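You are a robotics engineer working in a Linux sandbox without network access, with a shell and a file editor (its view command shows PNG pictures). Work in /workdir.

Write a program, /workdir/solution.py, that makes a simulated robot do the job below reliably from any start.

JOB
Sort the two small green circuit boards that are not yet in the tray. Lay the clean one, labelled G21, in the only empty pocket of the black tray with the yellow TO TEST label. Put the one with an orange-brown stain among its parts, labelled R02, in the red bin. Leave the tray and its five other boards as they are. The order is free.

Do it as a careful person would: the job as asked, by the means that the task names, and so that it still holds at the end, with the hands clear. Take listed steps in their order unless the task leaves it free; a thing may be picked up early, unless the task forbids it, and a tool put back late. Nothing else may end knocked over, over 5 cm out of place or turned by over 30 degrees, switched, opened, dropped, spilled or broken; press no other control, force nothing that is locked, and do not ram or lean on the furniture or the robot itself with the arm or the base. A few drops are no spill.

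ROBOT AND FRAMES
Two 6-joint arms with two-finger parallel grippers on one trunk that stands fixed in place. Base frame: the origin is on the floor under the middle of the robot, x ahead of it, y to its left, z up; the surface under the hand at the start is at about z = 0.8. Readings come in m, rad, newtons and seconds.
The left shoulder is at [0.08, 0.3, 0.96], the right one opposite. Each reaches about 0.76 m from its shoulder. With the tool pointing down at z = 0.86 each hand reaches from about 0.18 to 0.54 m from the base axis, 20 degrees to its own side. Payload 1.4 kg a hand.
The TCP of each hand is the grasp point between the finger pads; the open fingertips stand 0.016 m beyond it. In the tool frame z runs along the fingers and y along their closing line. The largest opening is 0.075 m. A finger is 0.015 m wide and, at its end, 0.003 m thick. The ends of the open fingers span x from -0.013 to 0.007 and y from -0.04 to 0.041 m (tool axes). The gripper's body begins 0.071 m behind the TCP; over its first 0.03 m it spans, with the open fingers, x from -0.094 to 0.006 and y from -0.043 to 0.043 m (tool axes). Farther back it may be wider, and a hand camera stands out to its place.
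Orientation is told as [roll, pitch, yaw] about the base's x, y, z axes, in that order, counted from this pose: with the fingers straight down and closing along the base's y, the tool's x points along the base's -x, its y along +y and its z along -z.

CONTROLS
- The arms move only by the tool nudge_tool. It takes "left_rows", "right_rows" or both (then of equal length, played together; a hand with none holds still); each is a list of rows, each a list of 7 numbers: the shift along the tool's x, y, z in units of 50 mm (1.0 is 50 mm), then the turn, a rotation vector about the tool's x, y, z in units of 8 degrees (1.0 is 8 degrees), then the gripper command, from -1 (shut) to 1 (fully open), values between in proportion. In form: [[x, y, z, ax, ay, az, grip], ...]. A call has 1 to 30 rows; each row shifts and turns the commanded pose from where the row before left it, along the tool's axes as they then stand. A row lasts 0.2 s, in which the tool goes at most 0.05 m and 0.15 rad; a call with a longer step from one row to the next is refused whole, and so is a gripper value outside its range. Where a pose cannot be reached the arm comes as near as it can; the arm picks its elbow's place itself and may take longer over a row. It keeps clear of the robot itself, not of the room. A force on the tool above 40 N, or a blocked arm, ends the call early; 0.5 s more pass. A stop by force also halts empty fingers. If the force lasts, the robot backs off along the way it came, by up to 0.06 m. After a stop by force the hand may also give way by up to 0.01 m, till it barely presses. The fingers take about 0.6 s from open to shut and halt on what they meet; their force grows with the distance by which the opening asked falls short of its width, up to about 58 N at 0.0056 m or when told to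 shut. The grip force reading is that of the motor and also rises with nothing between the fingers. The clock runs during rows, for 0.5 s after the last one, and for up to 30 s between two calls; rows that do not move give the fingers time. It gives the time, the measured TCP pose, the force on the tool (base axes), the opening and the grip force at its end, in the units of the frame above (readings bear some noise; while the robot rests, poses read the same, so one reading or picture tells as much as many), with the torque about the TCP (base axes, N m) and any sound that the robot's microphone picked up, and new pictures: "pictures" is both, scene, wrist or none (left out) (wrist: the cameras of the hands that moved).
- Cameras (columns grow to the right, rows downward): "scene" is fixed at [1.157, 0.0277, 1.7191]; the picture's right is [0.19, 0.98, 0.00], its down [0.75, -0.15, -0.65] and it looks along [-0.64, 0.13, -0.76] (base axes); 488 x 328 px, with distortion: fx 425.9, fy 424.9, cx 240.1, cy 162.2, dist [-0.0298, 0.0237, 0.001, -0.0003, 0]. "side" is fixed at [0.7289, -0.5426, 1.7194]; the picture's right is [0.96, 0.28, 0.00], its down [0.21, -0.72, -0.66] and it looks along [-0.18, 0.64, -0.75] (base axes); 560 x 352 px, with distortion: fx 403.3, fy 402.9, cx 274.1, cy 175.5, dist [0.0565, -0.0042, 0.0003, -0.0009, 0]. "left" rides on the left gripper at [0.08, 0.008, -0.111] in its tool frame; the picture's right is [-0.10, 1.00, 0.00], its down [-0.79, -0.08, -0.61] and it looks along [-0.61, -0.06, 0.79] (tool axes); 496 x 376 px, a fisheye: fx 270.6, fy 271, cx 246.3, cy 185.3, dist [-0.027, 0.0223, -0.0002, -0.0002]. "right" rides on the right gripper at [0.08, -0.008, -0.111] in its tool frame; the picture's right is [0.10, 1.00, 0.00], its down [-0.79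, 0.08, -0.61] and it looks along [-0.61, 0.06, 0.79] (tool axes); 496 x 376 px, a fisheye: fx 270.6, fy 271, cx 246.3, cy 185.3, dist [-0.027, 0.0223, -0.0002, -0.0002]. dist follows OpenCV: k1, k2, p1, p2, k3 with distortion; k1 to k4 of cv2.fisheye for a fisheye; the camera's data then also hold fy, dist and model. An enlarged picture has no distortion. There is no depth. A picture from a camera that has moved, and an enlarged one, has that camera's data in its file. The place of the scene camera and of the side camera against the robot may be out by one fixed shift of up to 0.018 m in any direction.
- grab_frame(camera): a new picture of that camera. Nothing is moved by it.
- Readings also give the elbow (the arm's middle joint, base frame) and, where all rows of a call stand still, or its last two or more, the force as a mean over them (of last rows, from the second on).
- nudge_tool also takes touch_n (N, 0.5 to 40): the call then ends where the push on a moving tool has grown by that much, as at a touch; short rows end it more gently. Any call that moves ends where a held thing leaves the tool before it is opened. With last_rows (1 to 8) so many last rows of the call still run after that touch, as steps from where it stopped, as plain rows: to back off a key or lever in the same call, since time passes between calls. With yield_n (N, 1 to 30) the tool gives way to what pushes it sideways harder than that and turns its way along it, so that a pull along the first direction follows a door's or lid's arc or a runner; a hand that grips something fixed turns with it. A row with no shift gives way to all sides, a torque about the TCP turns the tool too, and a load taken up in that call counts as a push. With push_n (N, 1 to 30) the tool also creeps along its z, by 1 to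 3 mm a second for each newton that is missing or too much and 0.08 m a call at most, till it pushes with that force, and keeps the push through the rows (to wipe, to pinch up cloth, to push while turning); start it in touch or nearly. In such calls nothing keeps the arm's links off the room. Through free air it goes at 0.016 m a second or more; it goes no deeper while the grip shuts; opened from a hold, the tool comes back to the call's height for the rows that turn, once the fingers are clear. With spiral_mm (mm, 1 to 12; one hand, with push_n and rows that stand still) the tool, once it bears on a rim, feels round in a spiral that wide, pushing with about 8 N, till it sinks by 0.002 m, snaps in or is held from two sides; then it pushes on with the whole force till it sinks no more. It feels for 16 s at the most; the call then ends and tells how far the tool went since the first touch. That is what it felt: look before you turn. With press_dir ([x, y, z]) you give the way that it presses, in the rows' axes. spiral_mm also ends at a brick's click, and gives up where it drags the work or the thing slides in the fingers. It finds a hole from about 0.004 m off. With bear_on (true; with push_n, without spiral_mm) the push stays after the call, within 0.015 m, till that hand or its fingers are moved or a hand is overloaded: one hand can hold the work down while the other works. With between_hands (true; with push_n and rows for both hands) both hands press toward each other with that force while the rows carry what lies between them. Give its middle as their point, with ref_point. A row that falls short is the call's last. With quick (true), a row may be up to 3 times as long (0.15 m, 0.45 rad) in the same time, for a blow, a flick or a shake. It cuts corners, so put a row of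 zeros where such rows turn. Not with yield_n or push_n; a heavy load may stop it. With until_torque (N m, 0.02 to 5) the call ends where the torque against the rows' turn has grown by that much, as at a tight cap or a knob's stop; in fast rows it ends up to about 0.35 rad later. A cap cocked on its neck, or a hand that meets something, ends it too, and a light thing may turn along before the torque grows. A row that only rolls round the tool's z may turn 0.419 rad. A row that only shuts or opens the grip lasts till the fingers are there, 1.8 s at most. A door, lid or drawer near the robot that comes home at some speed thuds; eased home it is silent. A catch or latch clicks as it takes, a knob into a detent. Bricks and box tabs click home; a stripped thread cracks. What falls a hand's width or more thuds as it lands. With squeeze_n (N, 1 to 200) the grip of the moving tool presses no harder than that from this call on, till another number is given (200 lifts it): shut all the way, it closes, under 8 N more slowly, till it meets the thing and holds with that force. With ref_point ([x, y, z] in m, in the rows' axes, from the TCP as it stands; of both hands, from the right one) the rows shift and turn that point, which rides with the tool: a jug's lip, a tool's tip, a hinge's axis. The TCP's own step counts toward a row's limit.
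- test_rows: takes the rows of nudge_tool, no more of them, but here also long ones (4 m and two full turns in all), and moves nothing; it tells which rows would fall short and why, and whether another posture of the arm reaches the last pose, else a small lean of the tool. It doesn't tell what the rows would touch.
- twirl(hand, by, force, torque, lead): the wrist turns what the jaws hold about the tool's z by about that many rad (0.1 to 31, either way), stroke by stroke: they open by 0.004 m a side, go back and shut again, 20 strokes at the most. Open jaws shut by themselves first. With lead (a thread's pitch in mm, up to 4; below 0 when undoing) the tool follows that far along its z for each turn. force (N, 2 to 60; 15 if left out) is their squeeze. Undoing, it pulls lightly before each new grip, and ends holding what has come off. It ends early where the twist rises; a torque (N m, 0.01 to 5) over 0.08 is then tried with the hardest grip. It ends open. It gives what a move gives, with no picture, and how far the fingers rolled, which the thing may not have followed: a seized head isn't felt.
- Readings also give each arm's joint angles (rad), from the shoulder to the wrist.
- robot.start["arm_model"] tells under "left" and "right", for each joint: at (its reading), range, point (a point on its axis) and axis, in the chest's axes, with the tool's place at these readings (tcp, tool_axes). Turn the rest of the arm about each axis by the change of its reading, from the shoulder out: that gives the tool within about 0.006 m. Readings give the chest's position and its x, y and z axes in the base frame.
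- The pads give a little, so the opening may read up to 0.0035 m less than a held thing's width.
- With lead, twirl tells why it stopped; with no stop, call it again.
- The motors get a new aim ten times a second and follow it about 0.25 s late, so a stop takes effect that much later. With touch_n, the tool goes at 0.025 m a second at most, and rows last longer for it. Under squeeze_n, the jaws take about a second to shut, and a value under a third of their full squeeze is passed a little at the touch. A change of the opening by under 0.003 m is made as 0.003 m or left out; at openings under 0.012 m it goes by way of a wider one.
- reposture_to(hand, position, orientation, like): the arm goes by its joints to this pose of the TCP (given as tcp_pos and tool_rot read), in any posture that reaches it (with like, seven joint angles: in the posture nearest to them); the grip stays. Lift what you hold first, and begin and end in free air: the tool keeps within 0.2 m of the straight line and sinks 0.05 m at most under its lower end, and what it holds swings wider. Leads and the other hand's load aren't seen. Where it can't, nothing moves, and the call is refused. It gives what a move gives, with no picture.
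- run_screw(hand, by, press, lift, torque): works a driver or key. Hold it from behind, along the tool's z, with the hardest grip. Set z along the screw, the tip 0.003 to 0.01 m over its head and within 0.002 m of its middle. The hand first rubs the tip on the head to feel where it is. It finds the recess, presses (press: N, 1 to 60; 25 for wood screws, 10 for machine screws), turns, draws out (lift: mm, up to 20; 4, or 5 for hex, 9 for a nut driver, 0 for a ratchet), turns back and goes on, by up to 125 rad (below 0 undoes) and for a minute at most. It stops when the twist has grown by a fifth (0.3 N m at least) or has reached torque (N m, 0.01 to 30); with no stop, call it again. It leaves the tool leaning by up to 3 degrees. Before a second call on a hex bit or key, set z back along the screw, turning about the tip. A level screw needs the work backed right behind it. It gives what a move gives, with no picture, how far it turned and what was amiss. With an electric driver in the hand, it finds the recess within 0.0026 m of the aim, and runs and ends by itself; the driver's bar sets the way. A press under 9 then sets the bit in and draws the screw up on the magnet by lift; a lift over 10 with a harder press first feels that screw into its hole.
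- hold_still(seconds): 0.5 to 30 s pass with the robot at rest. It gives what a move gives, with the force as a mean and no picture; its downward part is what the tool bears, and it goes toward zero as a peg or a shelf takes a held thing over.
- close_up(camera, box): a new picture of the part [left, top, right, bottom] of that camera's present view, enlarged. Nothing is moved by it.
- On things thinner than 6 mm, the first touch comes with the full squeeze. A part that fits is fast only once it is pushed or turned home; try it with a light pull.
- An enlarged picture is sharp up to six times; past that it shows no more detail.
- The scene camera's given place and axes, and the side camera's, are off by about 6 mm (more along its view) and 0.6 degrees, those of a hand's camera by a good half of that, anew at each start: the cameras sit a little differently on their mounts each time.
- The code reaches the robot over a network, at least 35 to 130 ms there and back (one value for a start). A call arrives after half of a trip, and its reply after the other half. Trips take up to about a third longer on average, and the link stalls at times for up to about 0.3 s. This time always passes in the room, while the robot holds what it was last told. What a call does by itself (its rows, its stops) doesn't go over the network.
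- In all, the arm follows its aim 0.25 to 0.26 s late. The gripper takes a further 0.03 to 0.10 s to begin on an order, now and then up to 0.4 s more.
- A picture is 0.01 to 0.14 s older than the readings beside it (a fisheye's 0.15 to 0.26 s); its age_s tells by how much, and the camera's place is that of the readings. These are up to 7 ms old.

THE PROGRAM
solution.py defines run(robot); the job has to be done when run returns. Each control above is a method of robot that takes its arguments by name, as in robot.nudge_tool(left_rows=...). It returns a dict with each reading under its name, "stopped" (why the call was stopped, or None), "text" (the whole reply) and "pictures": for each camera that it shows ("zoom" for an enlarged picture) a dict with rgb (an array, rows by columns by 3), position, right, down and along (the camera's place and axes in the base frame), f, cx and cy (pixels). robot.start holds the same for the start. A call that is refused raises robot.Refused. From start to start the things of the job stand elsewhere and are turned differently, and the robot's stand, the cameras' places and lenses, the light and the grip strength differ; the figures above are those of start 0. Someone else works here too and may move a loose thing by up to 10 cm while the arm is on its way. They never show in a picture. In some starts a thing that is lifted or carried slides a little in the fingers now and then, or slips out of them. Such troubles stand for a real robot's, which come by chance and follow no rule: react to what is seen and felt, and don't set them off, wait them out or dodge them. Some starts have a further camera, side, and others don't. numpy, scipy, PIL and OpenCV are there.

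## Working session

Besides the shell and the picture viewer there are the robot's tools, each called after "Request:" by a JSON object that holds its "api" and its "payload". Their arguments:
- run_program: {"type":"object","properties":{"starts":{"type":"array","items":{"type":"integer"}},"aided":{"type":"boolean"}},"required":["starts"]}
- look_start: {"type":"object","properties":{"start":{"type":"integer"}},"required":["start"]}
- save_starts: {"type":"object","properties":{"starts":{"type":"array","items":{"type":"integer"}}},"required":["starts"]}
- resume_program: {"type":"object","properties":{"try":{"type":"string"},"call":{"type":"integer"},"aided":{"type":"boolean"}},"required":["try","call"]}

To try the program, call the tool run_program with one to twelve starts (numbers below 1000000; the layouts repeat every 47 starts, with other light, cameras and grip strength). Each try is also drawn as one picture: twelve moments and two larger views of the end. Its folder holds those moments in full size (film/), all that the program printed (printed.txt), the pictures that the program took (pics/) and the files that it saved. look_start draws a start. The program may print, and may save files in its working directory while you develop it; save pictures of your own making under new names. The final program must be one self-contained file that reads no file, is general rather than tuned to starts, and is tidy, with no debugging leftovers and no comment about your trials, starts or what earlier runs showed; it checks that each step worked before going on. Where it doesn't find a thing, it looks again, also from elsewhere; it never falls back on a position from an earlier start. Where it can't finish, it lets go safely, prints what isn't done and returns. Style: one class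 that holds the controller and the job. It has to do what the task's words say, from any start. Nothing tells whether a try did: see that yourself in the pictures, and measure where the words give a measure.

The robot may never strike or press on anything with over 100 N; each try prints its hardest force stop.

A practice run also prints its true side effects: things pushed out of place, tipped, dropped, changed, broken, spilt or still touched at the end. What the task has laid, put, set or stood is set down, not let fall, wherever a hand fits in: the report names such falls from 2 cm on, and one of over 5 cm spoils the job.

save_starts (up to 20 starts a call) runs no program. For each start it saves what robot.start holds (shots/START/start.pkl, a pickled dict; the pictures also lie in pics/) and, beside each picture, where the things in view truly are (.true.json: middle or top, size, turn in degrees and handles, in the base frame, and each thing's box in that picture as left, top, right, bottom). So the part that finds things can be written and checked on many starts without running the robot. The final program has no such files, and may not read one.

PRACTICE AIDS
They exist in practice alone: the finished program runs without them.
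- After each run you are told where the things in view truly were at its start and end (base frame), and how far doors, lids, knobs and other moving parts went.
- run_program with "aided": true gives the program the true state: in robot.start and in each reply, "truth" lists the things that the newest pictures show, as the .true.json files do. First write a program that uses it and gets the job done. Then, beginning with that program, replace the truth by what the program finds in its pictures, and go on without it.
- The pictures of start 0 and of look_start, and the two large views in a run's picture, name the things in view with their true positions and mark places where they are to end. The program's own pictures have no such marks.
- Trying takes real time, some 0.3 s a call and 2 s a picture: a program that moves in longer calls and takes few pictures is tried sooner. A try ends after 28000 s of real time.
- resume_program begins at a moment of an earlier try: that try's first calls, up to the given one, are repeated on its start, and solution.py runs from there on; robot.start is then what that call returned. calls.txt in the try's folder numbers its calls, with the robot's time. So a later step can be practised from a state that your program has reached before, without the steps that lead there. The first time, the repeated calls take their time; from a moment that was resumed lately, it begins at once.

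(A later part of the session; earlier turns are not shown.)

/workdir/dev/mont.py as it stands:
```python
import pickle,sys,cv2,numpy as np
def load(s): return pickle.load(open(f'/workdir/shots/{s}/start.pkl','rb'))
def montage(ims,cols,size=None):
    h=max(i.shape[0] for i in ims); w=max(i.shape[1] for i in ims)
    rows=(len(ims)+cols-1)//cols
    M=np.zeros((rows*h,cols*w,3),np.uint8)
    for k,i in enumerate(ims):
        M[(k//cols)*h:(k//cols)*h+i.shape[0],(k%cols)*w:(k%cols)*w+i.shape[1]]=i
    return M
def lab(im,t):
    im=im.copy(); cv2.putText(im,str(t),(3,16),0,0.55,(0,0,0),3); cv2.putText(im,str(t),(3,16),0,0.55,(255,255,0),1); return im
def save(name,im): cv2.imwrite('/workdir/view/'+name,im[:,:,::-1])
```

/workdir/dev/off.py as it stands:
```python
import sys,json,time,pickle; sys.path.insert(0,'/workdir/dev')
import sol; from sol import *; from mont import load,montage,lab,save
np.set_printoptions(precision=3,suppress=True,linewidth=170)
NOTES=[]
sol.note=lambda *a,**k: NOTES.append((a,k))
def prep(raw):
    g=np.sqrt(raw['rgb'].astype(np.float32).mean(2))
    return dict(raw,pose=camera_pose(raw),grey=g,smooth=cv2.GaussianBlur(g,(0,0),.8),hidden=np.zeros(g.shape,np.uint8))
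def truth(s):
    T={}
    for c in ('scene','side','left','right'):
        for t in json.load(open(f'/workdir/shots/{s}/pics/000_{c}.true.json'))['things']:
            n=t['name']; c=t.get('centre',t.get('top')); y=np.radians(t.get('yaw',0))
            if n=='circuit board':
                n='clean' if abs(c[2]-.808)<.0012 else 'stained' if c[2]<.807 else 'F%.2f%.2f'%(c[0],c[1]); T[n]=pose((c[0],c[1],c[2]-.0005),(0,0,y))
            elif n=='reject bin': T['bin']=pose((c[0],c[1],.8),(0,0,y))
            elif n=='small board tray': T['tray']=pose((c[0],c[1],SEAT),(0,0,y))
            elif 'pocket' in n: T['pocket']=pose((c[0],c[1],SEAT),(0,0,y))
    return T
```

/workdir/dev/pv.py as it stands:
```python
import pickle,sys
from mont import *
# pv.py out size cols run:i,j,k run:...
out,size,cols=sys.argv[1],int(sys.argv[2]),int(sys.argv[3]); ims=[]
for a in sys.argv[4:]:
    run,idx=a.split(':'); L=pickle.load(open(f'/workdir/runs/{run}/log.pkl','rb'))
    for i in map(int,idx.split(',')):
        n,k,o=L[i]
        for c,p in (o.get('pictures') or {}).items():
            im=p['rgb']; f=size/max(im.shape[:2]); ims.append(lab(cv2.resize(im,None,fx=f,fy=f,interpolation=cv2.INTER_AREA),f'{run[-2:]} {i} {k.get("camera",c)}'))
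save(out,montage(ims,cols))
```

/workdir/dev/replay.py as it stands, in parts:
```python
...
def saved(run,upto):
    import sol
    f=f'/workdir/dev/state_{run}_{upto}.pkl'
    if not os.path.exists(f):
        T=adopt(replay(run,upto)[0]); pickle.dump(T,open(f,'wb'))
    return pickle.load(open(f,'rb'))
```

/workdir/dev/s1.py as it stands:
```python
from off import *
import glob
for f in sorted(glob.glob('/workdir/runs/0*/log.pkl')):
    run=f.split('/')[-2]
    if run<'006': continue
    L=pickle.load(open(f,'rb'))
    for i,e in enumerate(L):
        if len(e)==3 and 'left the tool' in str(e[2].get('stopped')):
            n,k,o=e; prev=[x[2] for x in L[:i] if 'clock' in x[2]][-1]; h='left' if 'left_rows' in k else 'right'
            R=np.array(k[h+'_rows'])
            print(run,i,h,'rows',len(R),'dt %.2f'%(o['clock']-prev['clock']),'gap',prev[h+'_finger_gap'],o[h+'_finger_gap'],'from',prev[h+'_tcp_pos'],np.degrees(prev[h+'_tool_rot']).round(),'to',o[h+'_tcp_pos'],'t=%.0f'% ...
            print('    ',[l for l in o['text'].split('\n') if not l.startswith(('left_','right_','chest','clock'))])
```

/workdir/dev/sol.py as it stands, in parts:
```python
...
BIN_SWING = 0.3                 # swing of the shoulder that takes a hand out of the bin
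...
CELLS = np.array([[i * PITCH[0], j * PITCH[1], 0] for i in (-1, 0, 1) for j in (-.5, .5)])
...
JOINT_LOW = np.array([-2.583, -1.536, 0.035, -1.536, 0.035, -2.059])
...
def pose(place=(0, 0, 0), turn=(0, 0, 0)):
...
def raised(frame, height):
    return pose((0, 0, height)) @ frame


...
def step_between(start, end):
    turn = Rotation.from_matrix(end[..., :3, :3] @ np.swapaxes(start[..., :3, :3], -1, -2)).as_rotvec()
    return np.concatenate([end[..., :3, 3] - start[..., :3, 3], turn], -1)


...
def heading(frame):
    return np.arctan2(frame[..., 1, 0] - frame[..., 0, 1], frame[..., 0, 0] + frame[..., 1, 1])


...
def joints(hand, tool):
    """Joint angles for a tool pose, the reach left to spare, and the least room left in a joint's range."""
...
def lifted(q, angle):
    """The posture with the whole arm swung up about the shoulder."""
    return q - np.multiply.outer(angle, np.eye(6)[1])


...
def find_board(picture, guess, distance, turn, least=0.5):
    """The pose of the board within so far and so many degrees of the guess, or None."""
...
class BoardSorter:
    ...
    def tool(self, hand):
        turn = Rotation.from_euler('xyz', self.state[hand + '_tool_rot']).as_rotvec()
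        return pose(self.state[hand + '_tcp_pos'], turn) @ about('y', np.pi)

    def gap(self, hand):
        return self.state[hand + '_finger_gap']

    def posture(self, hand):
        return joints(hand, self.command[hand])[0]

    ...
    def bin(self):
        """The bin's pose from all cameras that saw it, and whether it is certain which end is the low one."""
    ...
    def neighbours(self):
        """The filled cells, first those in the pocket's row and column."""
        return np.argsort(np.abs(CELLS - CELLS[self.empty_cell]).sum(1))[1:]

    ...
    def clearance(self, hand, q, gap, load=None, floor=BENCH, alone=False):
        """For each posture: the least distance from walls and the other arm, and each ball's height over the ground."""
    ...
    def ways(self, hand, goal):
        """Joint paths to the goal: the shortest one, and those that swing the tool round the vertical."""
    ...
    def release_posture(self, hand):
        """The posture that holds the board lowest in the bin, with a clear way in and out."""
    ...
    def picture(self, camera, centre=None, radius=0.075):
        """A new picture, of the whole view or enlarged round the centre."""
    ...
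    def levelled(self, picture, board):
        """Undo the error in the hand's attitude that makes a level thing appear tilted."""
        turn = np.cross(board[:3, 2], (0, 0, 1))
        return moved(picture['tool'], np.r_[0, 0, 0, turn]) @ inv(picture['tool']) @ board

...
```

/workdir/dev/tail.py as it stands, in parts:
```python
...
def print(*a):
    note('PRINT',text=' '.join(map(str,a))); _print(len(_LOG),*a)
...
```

Request:
{"api": "run_program", "payload": {"starts": [13,0,20,15,29,1], "aided": true}}

```text
start 13: the program ran to its end; ended at 1267 s after 837 calls; force stops 0; side effects: none; picture: runs/012_start13/film.png
truly, at the start (base frame, m): circuit board middle [0.646, 0.005, 0.808], turned -143.0 degrees; feed tray free pocket top [0.617, -0.148, 0.832], turned 180.0 degrees; circuit board middle [0.427, 0.324, 0.805], turned 157.0 degrees; reject bin middle [0.649, 0.321, 0.862], turned 88.0 degrees; circuit board middle [0.618, -0.252, 0.837], turned 180.0 degrees; circuit board middle [0.691, -0.251, 0.837], turned -180.0 degrees; small board tray middle [0.691, -0.2, 0.832], turned 180.0 degrees; rework mat middle [0.601, 0.05, 0.801], turned -180.0 degrees; circuit board middle [0.691, -0.148, 0.837], turned 180.0 degrees; circuit board middle [0.764, -0.251, 0.837], turned -180.0 degrees; circuit board middle [0.765, -0.149, 0.837], turned 180.0 degrees; nest brush middle [0.77, 0.48, 0.824], turned -168.0 degrees; near tester start button middle [0.652, -0.632, 0.931], slid to -0.0 (shut 0.0, open 0.004)
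truly, at the end (base frame, m): circuit board middle [0.525, 0.027, 0.808], turned 178.0 degrees; feed tray free pocket top [0.617, -0.148, 0.832], turned 180.0 degrees; circuit board middle [0.638, 0.318, 0.809], turned 174.0 degrees; reject bin middle [0.649, 0.321, 0.863], turned 88.0 degrees; near tester start button middle [0.652, -0.632, 0.931], slid to -0.0 (shut 0.0, open 0.004)
truly, parts that move: near tester start button slides from 0 (shut) to 4 (open) mm: -0 at the start, -0 to -0 on the way, -0 at the end; near tester power switch turns from 0 (shut) to 90 (open) degrees: 90 at the start, 90 to 90 on the way, 90 at the end; near tester probe nest slides from 0 (shut) to 4 (open) mm: -0 at the start, -0 to -0 on the way, -0 at the end; near tester reset button slides from 0 (shut) to 4 (open) mm: -0 at the start, -0 to -0 on the way, -0 at the end; tray clamp air switch turns from 0 (shut) to 90 (open) degrees: 0 at the start, 0 to 0 on the way, 0 at the end; main switch turns from 0 (shut) to 90 (open) degrees: 90 at the start, 90 to 90 on the way, 90 at the end
26 Trouble: the board is not where it was.
59 Trouble: no clear way for the left arm.
178 Trouble: the boards in the tray are not to be seen where they were.
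225 Trouble: the boards in the tray are not to be seen where they were.
271 Trouble: the boards in the tray are not to be seen where they were.
318 Trouble: the boards in the tray are not to be seen where they were.
363 Trouble: the boards in the tray are not to be seen where they were.
408 Trouble: the boards in the tray are not to be seen where they were.
453 Trouble: the boards in the tray are not to be seen where they were.
499 Trouble: the boards in the tray are not to be seen where they were.
546 Trouble: the boards in the tray are not to be seen where they were.
591 Trouble: the boards in the tray are not to be seen where they were.
639 Trouble: the boards in the tray are not to be seen where they were.
685 Trouble: the boards in the tray are not to be seen where they were.
731 Trouble: the boards in the tray are not to be seen where they were.
778 Trouble: the boards in the tray are not to be seen where they were.
825 Trouble: the boards in the tray are not to be seen where they were.
838 Not done: The clean board is not in its pocket.
calls 838 pictures 419 real 1680 s cpu 219

start 0: the program ran to its end; ended at 391 s after 257 calls; force stops 0; side effects: none; picture: runs/012_start0/film.png
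truly, at the start (base frame, m): circuit board middle [0.647, 0.118, 0.808], turned -108.0 degrees; feed tray free pocket top [0.63, -0.148, 0.832], turned 180.0 degrees; circuit board middle [0.414, 0.176, 0.805], turned -63.0 degrees; reject bin middle [0.728, 0.313, 0.862], turned -69.0 degrees; circuit board middle [0.631, -0.252, 0.837], turned 180.0 degrees; circuit board middle [0.704, -0.251, 0.837], turned -180.0 degrees; small board tray middle [0.704, -0.2, 0.832], turned 180.0 degrees; rework mat middle [0.614, 0.05, 0.801], turned 180.0 degrees; circuit board middle [0.704, -0.148, 0.837], turned 180.0 degrees; circuit board middle [0.777, -0.251, 0.837], turned -180.0 degrees; circuit board middle [0.778, -0.149, 0.837], turned 180.0 degrees; nest brush middle [0.77, 0.48, 0.824], turned -168.0 degrees; near tester start button middle [0.652, -0.632, 0.931], slid to -0.0 (shut 0.0, open 0.004)
truly, at the end (base frame, m): circuit board middle [0.631, -0.148, 0.837], turned 179.0 degrees; feed tray free pocket top [0.63, -0.148, 0.832], turned 180.0 degrees; circuit board middle [0.715, 0.307, 0.809], turned -165.0 degrees; reject bin middle [0.728, 0.313, 0.863], turned -69.0 degrees; near tester start button middle [0.652, -0.632, 0.931], slid to -0.0 (shut 0.0, open 0.004)
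truly, parts that move: near tester start button slides from 0 (shut) to 4 (open) mm: -0 at the start, -0 to -0 on the way, -0 at the end; near tester power switch turns from 0 (shut) to 90 (open) degrees: 90 at the start, 90 to 90 on the way, 90 at the end; near tester probe nest slides from 0 (shut) to 4 (open) mm: -0 at the start, -0 to -0 on the way, -0 at the end; main switch turns from 0 (shut) to 90 (open) degrees: 90 at the start, 90 to 90 on the way, 90 at the end; near tester reset button slides from 0 (shut) to 4 (open) mm: -0 at the start, -0 to -0 on the way, -0 at the end; tray clamp air switch turns from 0 (shut) to 90 (open) degrees: 0 at the start, 0 to 0 on the way, 0 at the end
99 Trouble: the board slipped out of the fingers.
124 Trouble: the board slipped out of the fingers.
151 Trouble: the board slipped out of the fingers.
175 Trouble: the board slipped out of the fingers.
calls 258 pictures 130 real 520 s cpu 85

start 20: the program ran to its end; ended at 302 s after 227 calls; force stops 0; side effects: none; picture: runs/012_start20/film.png
truly, at the start (base frame, m): circuit board middle [0.62, -0.082, 0.808], turned -17.0 degrees; feed tray free pocket top [0.546, -0.256, 0.832], turned 180.0 degrees; circuit board middle [0.449, 0.149, 0.805], turned 84.0 degrees; reject bin middle [0.777, 0.175, 0.862], turned 115.0 degrees; circuit board middle [0.547, -0.36, 0.837], turned 180.0 degrees; small board tray middle [0.62, -0.308, 0.832], turned 180.0 degrees; circuit board middle [0.62, -0.256, 0.837], turned 180.0 degrees; circuit board middle [0.62, -0.359, 0.837], turned -180.0 degrees; rework mat middle [0.53, -0.058, 0.801], turned -180.0 degrees; circuit board middle [0.694, -0.257, 0.837], turned 180.0 degrees; circuit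 board middle [0.693, -0.359, 0.837], turned -180.0 degrees; nest brush middle [0.77, 0.43, 0.824], turned -168.0 degrees
truly, at the end (base frame, m): circuit board middle [0.546, -0.257, 0.837], turned -180.0 degrees; feed tray free pocket top [0.546, -0.258, 0.832], turned -180.0 degrees; circuit board middle [0.787, 0.178, 0.809], turned 135.0 degrees; reject bin middle [0.777, 0.175, 0.863], turned 115.0 degrees; circuit board middle [0.547, -0.361, 0.837], turned -180.0 degrees; circuit board middle [0.62, -0.361, 0.837], turned -180.0 degrees; small board tray middle [0.62, -0.31, 0.832], turned -180.0 degrees
truly, parts that move: near tester start button slides from 0 (shut) to 4 (open) mm: -0 at the start, -0 to -0 on the way, -0 at the end; near tester power switch turns from 0 (shut) to 90 (open) degrees: 90 at the start, 90 to 90 on the way, 90 at the end; near tester reset button slides from 0 (shut) to 4 (open) mm: -0 at the start, -0 to -0 on the way, -0 at the end; tray clamp air switch turns from 0 (shut) to 90 (open) degrees: 0 at the start, 0 to 0 on the way, 0 at the end; main switch turns from 0 (shut) to 90 (open) degrees: 90 at the start, 90 to 90 on the way, 90 at the end
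91 Trouble: the board is not where it was.
calls 228 pictures 126 real 424 s cpu 60

start 15: the program ran to its end; ended at 262 s after 193 calls; force stops 0; side effects: none; picture: runs/012_start15/film.png
truly, at the start (base frame, m): circuit board middle [0.586, -0.007, 0.808], turned 41.0 degrees; feed tray free pocket top [0.593, -0.148, 0.832], turned 180.0 degrees; circuit board middle [0.409, 0.273, 0.805], turned -85.0 degrees; reject bin middle [0.672, 0.305, 0.862], turned 61.0 degrees; circuit board middle [0.594, -0.252, 0.837], turned 180.0 degrees; circuit board middle [0.667, -0.251, 0.837], turned -180.0 degrees; small board tray middle [0.667, -0.2, 0.832], turned 180.0 degrees; circuit board middle [0.667, -0.148, 0.837], turned 180.0 degrees; rework mat middle [0.577, 0.05, 0.801], turned -180.0 degrees; nest brush middle [0.67, 0.48, 0.824], turned -168.0 degrees; circuit board middle [0.74, -0.251, 0.837], turned -180.0 degrees; near tester start button middle [0.552, -0.632, 0.931], slid to -0.0 (shut 0.0, open 0.004); circuit board middle [0.741, -0.149, 0.837], turned 180.0 degrees; near tester power switch middle [0.616, -0.623, 0.936], turned to 90.0 degrees (shut 0.0, open 90.0); near tester reset button middle [0.552, -0.678, 0.931], slid to -0.0 (shut 0.0, open 0.004)
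truly, at the end (base frame, m): circuit board middle [0.594, -0.148, 0.837], turned -180.0 degrees; feed tray free pocket top [0.593, -0.149, 0.832], turned -180.0 degrees; circuit board middle [0.665, 0.309, 0.809], turned -15.0 degrees; reject bin middle [0.672, 0.305, 0.863], turned 61.0 degrees; near tester start button middle [0.552, -0.632, 0.931], slid to -0.0 (shut 0.0, open 0.004); near tester reset button middle [0.552, -0.678, 0.931], slid to -0.0 (shut 0.0, open 0.004); near tester power switch middle [0.616, -0.623, 0.936], turned to 90.0 degrees (shut 0.0, open 90.0); circuit board middle [0.594, -0.253, 0.837], turned -180.0 degrees
truly, parts that move: near tester start button slides from 0 (shut) to 4 (open) mm: -0 at the start, -0 to -0 on the way, -0 at the end; near tester power switch turns from 0 (shut) to 90 (open) degrees: 90 at the start, 90 to 90 on the way, 90 at the end; near tester reset button slides from 0 (shut) to 4 (open) mm: -0 at the start, -0 to -0 on the way, -0 at the end; main switch turns from 0 (shut) to 90 (open) degrees: 90 at the start, 90 to 90 on the way, 90 at the end; near tester probe nest slides from 0 (shut) to 4 (open) mm: -0 at the start, -0 to -0 on the way, -0 at the end; tray clamp air switch turns from 0 (shut) to 90 (open) degrees: 0 at the start, 0 to 0 on the way, 0 at the end; spray bottle trigger turns from 0 (shut) to 20 (open) degrees: -0 at the start, -0 to -0 on the way, -0 at the end
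112 Trouble: the board slipped out of the fingers.
135 Trouble: the board slipped out of the fingers.
calls 194 pictures 102 real 366 s cpu 53

start 29: the program ran to its end; ended at 284 s after 194 calls; force stops 0; side effects: none; picture: runs/012_start29/film.png
truly, at the start (base frame, m): circuit board middle [0.622, -0.079, 0.808], turned -44.0 degrees; feed tray free pocket top [0.546, -0.27, 0.832], turned 180.0 degrees; circuit board middle [0.395, 0.071, 0.805], turned -104.0 degrees; reject bin middle [0.651, 0.252, 0.862], turned 87.0 degrees; circuit board middle [0.547, -0.374, 0.837], turned 180.0 degrees; small board tray middle [0.62, -0.322, 0.832], turned 180.0 degrees; circuit board middle [0.62, -0.27, 0.837], turned 180.0 degrees; circuit board middle [0.62, -0.373, 0.837], turned -180.0 degrees; rework mat middle [0.53, -0.072, 0.801], turned -180.0 degrees; circuit board middle [0.694, -0.271, 0.837], turned 180.0 degrees; circuit board middle [0.693, -0.373, 0.837], turned -180.0 degrees; nest brush middle [0.77, 0.43, 0.824], turned -168.0 degrees
truly, at the end (base frame, m): circuit board middle [0.547, -0.27, 0.837], turned 180.0 degrees; feed tray free pocket top [0.546, -0.27, 0.832], turned 180.0 degrees; circuit board middle [0.624, 0.25, 0.809], turned -180.0 degrees; reject bin middle [0.651, 0.252, 0.863], turned 87.0 degrees; circuit board middle [0.547, -0.374, 0.837], turned 180.0 degrees; circuit board middle [0.62, -0.373, 0.837], turned -180.0 degrees; small board tray middle [0.62, -0.322, 0.832], turned 180.0 degrees
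truly, parts that move: near tester start button slides from 0 (shut) to 4 (open) mm: -0 at the start, -0 to -0 on the way, -0 at the end; near tester power switch turns from 0 (shut) to 90 (open) degrees: 90 at the start, 90 to 90 on the way, 90 at the end; tray clamp air switch turns from 0 (shut) to 90 (open) degrees: 0 at the start, 0 to 0 on the way, 0 at the end; main switch turns from 0 (shut) to 90 (open) degrees: 90 at the start, 90 to 90 on the way, 90 at the end; near tester reset button slides from 0 (shut) to 4 (open) mm: -0 at the start, -0 to -0 on the way, -0 at the end
29 Trouble: the board is not where it was.
91 Trouble: the board slipped out of the fingers.
calls 195 pictures 105 real 393 s cpu 65

start 1: the program ran to its end; ended at 221 s after 166 calls; force stops 0; side effects: none; picture: runs/012_start1/film.png
truly, at the start (base frame, m): circuit board middle [0.577, 0.002, 0.808], turned -86.0 degrees; feed tray free pocket top [0.629, -0.248, 0.832], turned 180.0 degrees; circuit board middle [0.444, 0.118, 0.805], turned 122.0 degrees; reject bin middle [0.72, 0.195, 0.862], turned -71.0 degrees; circuit board middle [0.63, -0.352, 0.837], turned 180.0 degrees; nest brush middle [0.67, 0.38, 0.824], turned -168.0 degrees; small board tray middle [0.703, -0.3, 0.832], turned 180.0 degrees; circuit board middle [0.703, -0.351, 0.837], turned -180.0 degrees; circuit board middle [0.703, -0.248, 0.837], turned 180.0 degrees; rework mat middle [0.613, -0.05, 0.801], turned -180.0 degrees; circuit board middle [0.776, -0.351, 0.837], turned -180.0 degrees; circuit board middle [0.777, -0.249, 0.837], turned 180.0 degrees; sponge middle [0.83, 0.38, 0.816]
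truly, at the end (base frame, m): circuit board middle [0.629, -0.249, 0.837], turned 180.0 degrees; feed tray free pocket top [0.629, -0.25, 0.832], turned -180.0 degrees; circuit board middle [0.718, 0.181, 0.809], turned -2.0 degrees; reject bin middle [0.72, 0.195, 0.863], turned -72.0 degrees; circuit board middle [0.63, -0.353, 0.837], turned -180.0 degrees
truly, parts that move: near tester power switch turns from 0 (shut) to 90 (open) degrees: 90 at the start, 90 to 90 on the way, 90 at the end; main switch turns from 0 (shut) to 90 (open) degrees: 90 at the start, 90 to 90 on the way, 90 at the end; tray clamp air switch turns from 0 (shut) to 90 (open) degrees: 0 at the start, 0 to 0 on the way, 0 at the end; near tester probe nest slides from 0 (shut) to 4 (open) mm: -0 at the start, -0 to -0 on the way, -0 at the end; near tester start button slides from 0 (shut) to 4 (open) mm: -0 at the start, -0 to -0 on the way, -0 at the end
calls 167 pictures 93 real 318 s cpu 45
```

```bash
cd /workdir/dev; awk '$1>=52 && $1<=62 || $1>=160 && $1<=180' ../runs/012_start13/notes.txt | grep -v -e ' bin best' -e afar | cut -c1-200; python pv.py a.png 420 4 012_start13:167,168,169,170,175,176,177,178 ; python s1.py | grep -A1 ^012 | grep -v joints | cut -c1-200
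```

```text
 52 find share=0.606 score=0.871
 52 pick error=(4.2 3.2 4.3|0.2 -1.0 -0.9) height=3.86 true=[487. 386. 805.] y156.0 t0
 54 find share=0.589 score=0.872
 54 pick error=(4.4 2.1 3.3|-0.4 -2.5 -0.2) height=2.89 true=[491. 385. 805.] y156.0 t0
 56 find share=0.615 score=0.875
 56 pick error=(4.1 2.1 3.0|-0.7 -3.5 0.1) height=2.66 true=[495. 385. 805.] y156.0 t0
 57 closed gap=51 force=31.5
 59 find share=0.673 score=0.811
 59 load off=(4.8 -0.1 -2.2|0.1 -4.2 0.8) gap=51
 59 posture cost=3.39 q=[-0.14 1.03 0.8 1.11 1.04 -1.75]
 59 release z=0.0263 tilt=22.6 apart=0.0168 inside=0.0353
 59 PRINT text=Trouble: no clear way for the left arm.
 62 travel hand=left way=1 swing=[0.35 0.17] room=-0.00104 cost=5.48
161 approach err=(0.5 1.8 8.1|0.4 -0.9 -0.0) lag=[-3 18 -6 4 -5 -2]
162 find share=0.921 score=0.921
162 pick error=(-0.9 3.2 23.0|0.5 -1.2 0.1) height=23.1 true=[528.  27. 808.] y-178.0 t0
164 approach err=(1.1 0.6 2.4|0.2 -0.4 -0.1) lag=[-4 22 -6 7 -7 -4]
165 find share=0.901 score=0.906
165 pick error=(1.4 0.4 13.6|0.0 -0.2 -0.0) height=13.7 true=[528.  27. 808.] y-178.0 t0
167 find share=0.909 score=0.887
167 pick error=(1.2 -0.2 1.6|0.3 -0.3 0.0) height=1.61 true=[528.  27. 808.] y-178.0 t0
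168 closed gap=23.7 force=31.9
170 find share=0.978 score=0.889
170 load off=(2.2 -0.1 -2.0|0.3 -0.3 -0.1) gap=23.7
170 travel hand=right way=0 swing=[0.1 0.05] room=0.0271 cost=0.518
172 find share=0.893 score=0.858
172 load off=(2.0 -0.2 -2.0|0.2 -0.5 0.1) gap=23.7
172 posture cost=2.06 q=[0.37 1.11 0.77 0.39 0.91 1.91]
172 travel hand=left way=0 swing=[0 0] room=0.0303 cost=1.94
177 tray alike=[0.914 0.891]
178 cell i=2 score=0.478
178 cell i=5 score=0.518
178 cell i=0 score=0.454
178 cell i=3 score=0.518
178 cell i=1 score=0.476
178 PRINT text=Trouble: the boards in the tray are not to be seen where they were.
178 travel hand=left way=0 swing=[0 0] room=0.0303 cost=1.94
012_start0 98 right rows 3 dt 2.70 gap 0.0242 0.0 from [0.5398, 0.0321, 0.8236] [  2. -40.  -6.] to [0.5335, 0.0291, 0.8516] t=153
012_start0 123 right rows 3 dt 2.10 gap 0.0242 0.0 from [0.534, 0.0236, 0.8238] [  3. -40.  -7.] to [0.5294, 0.0206, 0.8514] t=203
012_start0 150 right rows 13 dt 2.90 gap 0.0242 0.0 from [0.5228, 0.0126, 0.8448] [ -1. -38.  -9.] to [0.5642, -0.026, 0.9084] t=256
012_start0 174 right rows 3 dt 1.80 gap 0.0242 0.0 from [0.55, 0.0076, 0.8235] [  3. -40.  -8.] to [0.5412, 0.0016, 0.8485] t=299
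012_start15 111 right rows 13 dt 3.00 gap 0.0237 0.0 from [0.4275, -0.0112, 0.8523] [ -4. -28. -38.] to [0.4859, -0.0578, 0.9097] t=162
012_start15 134 right rows 11 dt 2.90 gap 0.0237 0.0001 from [0.4591, -0.0364, 0.8521] [ -4. -28. -34.] to [0.5069, -0.0777, 0.9105] t=194
012_start29 90 right rows 16 dt 3.40 gap 0.0549 0.0 from [0.5935, -0.1035, 0.846] [  0. -31.  47.] to [0.5539, -0.0994, 0.855] t=145
```

View /workdir/view/a.png

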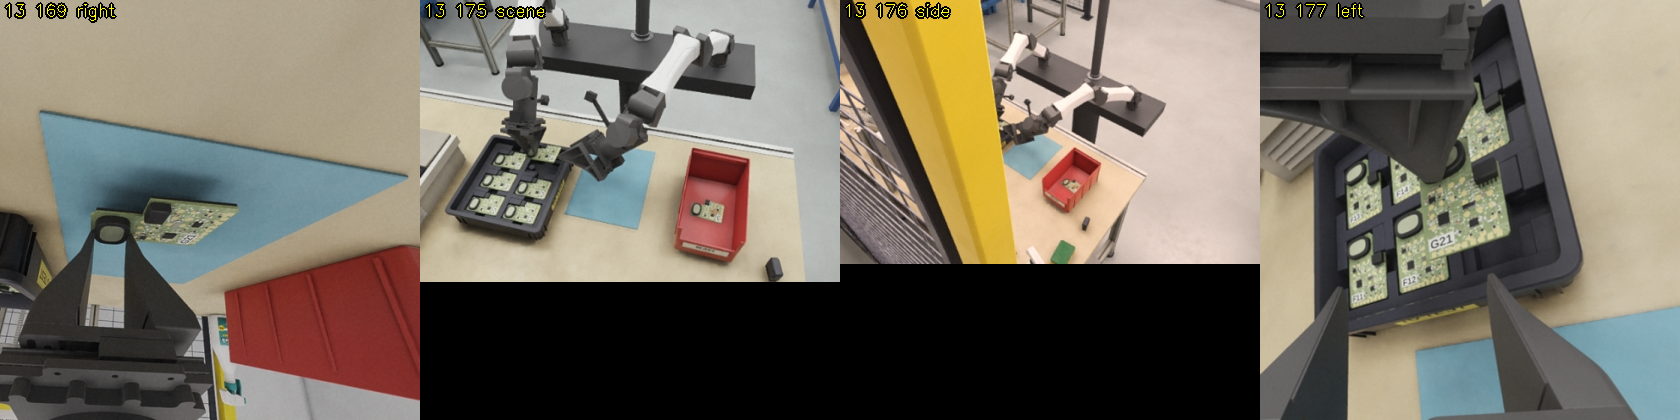

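```bash
cd /workdir/dev; cat > r2.py <<'EOF'
from o3 import *
from replay import *
import glob
for run in ('012_start20','012_start15','012_start1','011_start18'):
    L=pickle.load(open(f'/workdir/runs/{run}/log.pkl','rb')); prev=None; pi=0
    for i,(n,k,o) in enumerate(L):
        t=[t for t in (o.get('truth') or []) if 'pocket' in t['name']]
        if t:
            c=np.array(t[0]['top'])
            if prev is not None and norm(c-prev)>.0005: print(run,pi,'->',i,(c-prev)*1e3,[ (j,L[j][0],len(L[j][1].get('right_rows',[]))) for j in range(pi+1,i) if L[j][0]=='nudge_tool'])
            prev=c; pi=i
S=saved('012_start13',176); L=pickle.load(open('/workdir/runs/012_start13/log.pkl','rb'))
class Rb:
    Refused=KeyError
    def close_up(s,**k): return L[177][2]
S.robot=Rb(); p=S.picture('left',S.tray[:3,3],.16); print('eye',p['pose'][:3,3],'tray',S.tray[:3,3])
for i in S.neighbours():
    g=S.tray@pose(CELLS[i]); b=find_board(p,g,.035,9); print(i,NOTES[-1][1],None if b is None else (step_between(g,b)*[1e3,1e3,1e3,57,57,57],step_between(g,S.levelled(p,b))*[1e3,1e3,1e3,57,57,57]))
EOF
python r2.py; grep -h -e ' down ' -e seated -e lined ../runs/012_start{20,15,1}/notes.txt | cut -c1-200
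```

```text
012_start20 216 -> 217 [ 0. -2.  0.] []
012_start15 183 -> 184 [ 0. -1.  0.] []
012_start1 155 -> 156 [ 0. -2.  0.] []
011_start18 157 -> 158 [ 0. -1.  0.] []
eye [ 0.538 -0.023  1.066] tray [ 0.695 -0.193  0.837]
2 {'share': np.float64(0.7171052631578947), 'score': np.float32(0.615251)} (array([  3.182, -19.63 ,  16.325,  -1.34 ,  -5.639,  -2.12 ]), array([ -7.912, -16.775,   7.048,  -0.002,  -0.01 ,  -2.122]))
5 {'share': np.float64(0.3026315789473684), 'score': np.float32(0.49572667)} None
0 {'share': np.float64(0.7763157894736842), 'score': np.float32(0.87271243)} (array([  1.722, -21.916,  24.044,  -0.994,  -5.017,  -1.932]), array([ -7.707, -19.88 ,   9.702,  -0.001,  -0.007,  -1.934]))
3 {'share': np.float64(0.17763157894736842), 'score': np.float32(0.53664374)} None
1 {'share': np.float64(0.8223684210526315), 'score': np.float32(0.87378955)} (array([  0.247, -23.087,  23.117,  -1.509,  -4.6  ,  -2.036]), array([ -8.565, -20.02 ,   5.926,  -0.002,  -0.006,  -2.037]))
162 lined offsets=[0.599 22.3] aim=<0.5483 -0.2586 0.8378 y-177.7 t2.0> pocket=(0.2 0.2 -0.2|-0.2 -0.0 -0.1)
169 lined offsets=[0.714 12] aim=<0.5481 -0.2585 0.8378 y-177.7 t2.1> pocket=(0.1 -0.0 -0.2|-0.1 -0.0 -0.0)
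171 down aside=2.11 above=6.56 lead=(-1.4 -1.5 -10.0|0.1 0.9 0.0)
187 lined offsets=[2.21 27.7] aim=<0.5484 -0.2586 0.8375 y-177.7 t1.8> pocket=(0.2 0.0 -0.1|-0.1 0.0 -0.1)
194 lined offsets=[1.3 10.1] aim=<0.5478 -0.2584 0.8374 y-177.7 t1.9> pocket=(0.2 0.1 -0.2|-0.2 -0.0 -0.1)
201 lined offsets=[1.47 9.94] aim=<0.5474 -0.2583 0.8370 y-177.6 t2.0> pocket=(-0.3 -0.5 -0.3|0.2 -0.3 0.4)
208 lined offsets=[1.95 16.2] aim=<0.5478 -0.2587 0.8371 y-177.5 t2.1> pocket=(0.1 0.2 -0.0|-0.1 0.1 -0.1)
215 lined offsets=[1.2 11.2] aim=<0.5475 -0.2583 0.8373 y-177.6 t2.0> pocket=(0.0 0.3 0.4|0.0 0.1 -0.1)
217 down aside=1.9 above=0.993 lead=(-1.0 -0.1 -5.2|0.2 0.7 0.3)
225 seated offset=(0.3 -0.5 -0.0|0.1 -0.6 0.2) worst=[0.443 0.622 0.371] true=[ 0. -1.  5.] y-180.0 t0
175 lined offsets=[0.851 26.2] aim=<0.5939 -0.1504 0.8362 y-177.4 t0.7> pocket=(-0.1 -0.4 -0.1|0.3 -0.1 0.2)
182 lined offsets=[1.14 9.79] aim=<0.5938 -0.1493 0.8369 y-177.7 t0.8> pocket=(-0.2 1.4 0.7|-0.3 0.3 -0.5)
184 down aside=1.6 above=2.85 lead=(-0.4 -1.7 -7.5|0.2 0.6 0.4)
192 seated offset=(-0.5 -1.1 0.3|-0.1 -0.2 0.1) worst=[0.572 1.19 0.436] true=[-1. -1.  5.] y-180.0 t0
123 lined offsets=[4.21 22.2] aim=<0.6311 -0.2484 0.8363 y179.2 t3.6> pocket=(0.4 0.4 3.3|-0.3 1.3 -0.3)
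130 lined offsets=[0.847 10.3] aim=<0.6312 -0.2476 0.8354 y179.0 t3.0> pocket=(-0.2 1.1 -3.2|0.1 -1.0 -0.3)
132 down aside=2.47 above=8.3 lead=(-2.0 -2.5 -11.2|0.0 0.7 0.1)
148 lined offsets=[1.82 28.5] aim=<0.6308 -0.2473 0.8341 y178.7 t2.2> pocket=(-0.3 1.5 0.6|-0.4 0.2 -0.6)
154 lined offsets=[0.917 13.3] aim=<0.6308 -0.2471 0.8341 y178.8 t2.1> pocket=(0.2 -0.0 -0.3|-0.0 -0.1 -0.0)
156 down aside=1.06 above=-0.659 lead=(-0.5 -1.8 -8.7|0.2 0.5 0.1)
164 seated offset=(0.8 -0.5 0.3|0.2 -0.4 -0.3) worst=[1.07 0.652 0.532] true=[ 0. -1.  5.] y180.0 t0
```

```bash
cd /workdir/runs; for r in 012_start20 012_start15 012_start1 011_start18 011_start9 012_start29 012_start0; do echo $r; grep -h -e ' sight ' -e ' down ' -e ' plan ' $r/notes.txt | grep -B2 -e ' down ' | grep -v '^--' | cut -c1-130; grep ' plan ' $r/notes.txt | tail -1 | cut -c1-100; done
```

```text
012_start20
169 sight offset=(-0.9 0.7 11.9|-0.1 -0.2 0.0) true=[-2.  1. 17.] y180.0 t0
171 sight offset=(-2.1 0.9 5.6|-0.2 1.5 -0.0) true=[-3.  1. 11.] y180.0 t3
171 down aside=2.11 above=6.56 lead=(-1.4 -1.5 -10.0|0.1 0.9 0.0)
215 sight offset=(0.2 1.4 11.0|0.0 0.2 -0.1) true=[ 0.  1. 16.] y180.0 t0
217 sight offset=(-0.3 1.8 0.9|-0.0 0.2 -0.1) true=[-1.  2.  6.] y180.0 t1
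217 down aside=1.9 above=0.993 lead=(-1.0 -0.1 -5.2|0.2 0.7 0.3)
129 plan costs=[1.56] hand=right grip=speaker+0 lean 15 n=864
012_start15
182 sight offset=(-0.0 1.8 9.1|0.3 0.2 0.1) true=[ 0.  1. 15.] y180.0 t0
184 sight offset=(-1.1 1.5 2.6|0.2 0.2 0.1) true=[-2.  1.  7.] y180.0 t0
184 down aside=1.6 above=2.85 lead=(-0.4 -1.7 -7.5|0.2 0.6 0.4)
145 plan costs=[2.69] hand=right grip=speaker+0 lean 30 n=756
012_start1
130 sight offset=(0.5 1.3 10.3|0.3 -1.6 0.5) true=[ 0.  0. 17.] y180.0 t2
132 sight offset=(-2.2 1.0 7.6|0.3 -1.2 0.3) true=[-3.  0. 13.] y180.0 t1
132 down aside=2.47 above=8.3 lead=(-2.0 -2.5 -11.2|0.0 0.7 0.1)
154 sight offset=(0.9 0.7 13.1|0.2 -0.2 -0.0) true=[ 1. -1. 19.] y180.0 t0
156 sight offset=(0.2 1.0 -0.8|-0.0 -0.1 0.0) true=[0. 0. 5.] y180.0 t0
156 down aside=1.06 above=-0.659 lead=(-0.5 -1.8 -8.7|0.2 0.5 0.1)
 91 plan costs=[3.07] hand=right grip=speaker+0 lean 35 n=882
011_start18
156 sight offset=(-0.1 -0.0 12.3|-0.2 0.2 -0.1) true=[-1. -1. 18.] y179.0 t1
158 sight offset=(-0.6 0.1 2.1|-0.1 0.4 -0.2) true=[-1.  0.  6.] y179.0 t1
158 down aside=0.731 above=2.38 lead=(-0.2 -1.6 -6.1|0.3 0.7 0.3)
108 plan costs=[2.52] hand=right grip=speaker+0 lean 30 n=648
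011_start9
138 sight offset=(1.2 -0.8 9.3|-0.1 -0.0 0.3) true=[ 1. -2. 15.] y180.0 t1
140 sight offset=(0.1 -1.0 4.0|-0.1 -0.3 0.3) true=[-1. -1.  8.] y180.0 t1
140 down aside=1.13 above=4.2 lead=(-0.1 -3.3 -6.9|-0.2 0.3 -0.0)
 90 plan costs=[8.96 22.7 21] hand=right grip=speaker+0 lean 45 n=306
012_start29
182 sight offset=(-0.3 -0.5 12.5|0.6 0.3 -0.3) true=[-1. -0. 18.] y180.0 t0
184 sight offset=(-1.3 0.4 3.1|0.6 0.5 -0.3) true=[-2.  1.  9.] y180.0 t1
184 down aside=1.51 above=3.83 lead=(-2.1 -2.2 -7.3|0.5 0.8 0.3)
130 plan costs=[1.41] hand=right grip=speaker+0 lean 15 n=1098
012_start0
245 sight offset=(-0.9 0.2 13.3|-0.5 -0.2 0.0) true=[-1. -1. 20.] y179.0 t1
247 sight offset=(-0.3 0.7 3.9|-0.0 -0.7 -0.1) true=[-1.  0.  9.] y179.0 t1
247 down aside=0.739 above=4.25 lead=(0.7 -0.9 -8.4|-0.3 0.3 0.1)
186 plan costs=[5.72 9.88 12.4] hand=right grip=speaker+0 lean 40 n=846
```

```bash
cd /workdir/dev; cat > r3.py <<'EOF'
from o3 import *
from replay import *
S=saved('012_start13',58); h='left'
print('bin',S.bin()[0][:3,3],np.degrees(heading(S.bin()[0])),'tool',S.tool(h)[:3,3],S.tool(h)[:3,2],S.posture(h))
S.load[h]=inv(S.grip[h].pose)
q=S.release_posture(h); goal=lifted(q,BIN_SWING)
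for name,P in (('swing',lifted(S.posture(h),np.linspace(0,.5,8))),('up',joints(h,np.array([raised(S.command[h],z) for z in np.linspace(0,.14,8)]))[0]),('goal',lifted(goal,np.linspace(0,.5,8)))):
    d,H=S.clearance(h,P,S.gap(h),S.load[h]); print(name,(d*1e3).round(),(H.min(-1)*1e3).round(),(P>=JOINT_LOW).all())
for w in S.ways(h,goal):
    for sw in (.17,.35,.5):
        d,H=S.clearance(h,lifted(w,sw),S.gap(h),S.load[h]); print(sw,(np.minimum(d,H.min(-1))[::3]*1e3).round())
EOF
python r3.py; grep -e located -e ' grip ' ../runs/012_start13/notes.txt | head -5 | cut -c1-200
```

```text
bin [0.636 0.326 0.8  ] 89.02614713090239 tool [0.467 0.418 0.842] [ 0.604 -0.22  -0.766] [-0.391  0.371  2.024  0.175  1.125 -0.728]
swing [ -2.  -7.  -5.  -1.  23.  53.  81. 109.] [ 29.  56.  83. 110. 138. 166. 194. 221.] True
up [-2. -2. -2. -2. -2.  9. 29. 48.] [ 29.  49.  69.  89. 109. 129. 149. 169.] True
goal [ 54.  89. 125. 162. 198. 234. 269. 276.] [169. 208. 246. 284. 321. 349. 355. 361.] True
0.17 [ -5.  -4.   8.  24.  37.  53.  69.  86. 105. 125.]
0.35 [ 50.  67.  86. 105. 121. 139. 160. 180. 198. 217.]
0.5 [109. 127. 150. 172. 189. 207. 227. 247. 268. 277.]
0.17 [ -5.   1.  18.  33.  47.  64.  80.  95. 110. 127.]
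0.35 [ 50.  71.  92. 113. 128. 145. 163. 182. 201. 219.]
0.5 [109. 130. 155. 179. 195. 212. 230. 248. 268. 281.]
 21 located board=<0.4284 0.3234 0.8045 y155.5 t0.0> error=(1.4 -0.6 -0.5|0.0 -0.0 -1.5) bin=(-13.5 5.1 -62.0|0.0 0.0 1.0)
 21 grip hand=left cost=0.619 grip=edge-1:-90 lean -20
 44 located board=<0.4824 0.3857 0.8045 y154.5 t0.0> error=(-1.6 -1.3 -0.5|0.0 -0.0 -2.5) bin=(-13.4 5.0 -62.0|0.0 0.0 1.0)
 44 grip hand=left cost=3.49 grip=edge-2:+0 lean 40
 84 located board=<0.4902 0.1448 0.8113 y140.7 t0.0> error=(1.2 -2.2 3.3|0.0 -0.0 -1.3) bin=(1.7 -3.3 -62.0|0.0 0.0 1.0)
```

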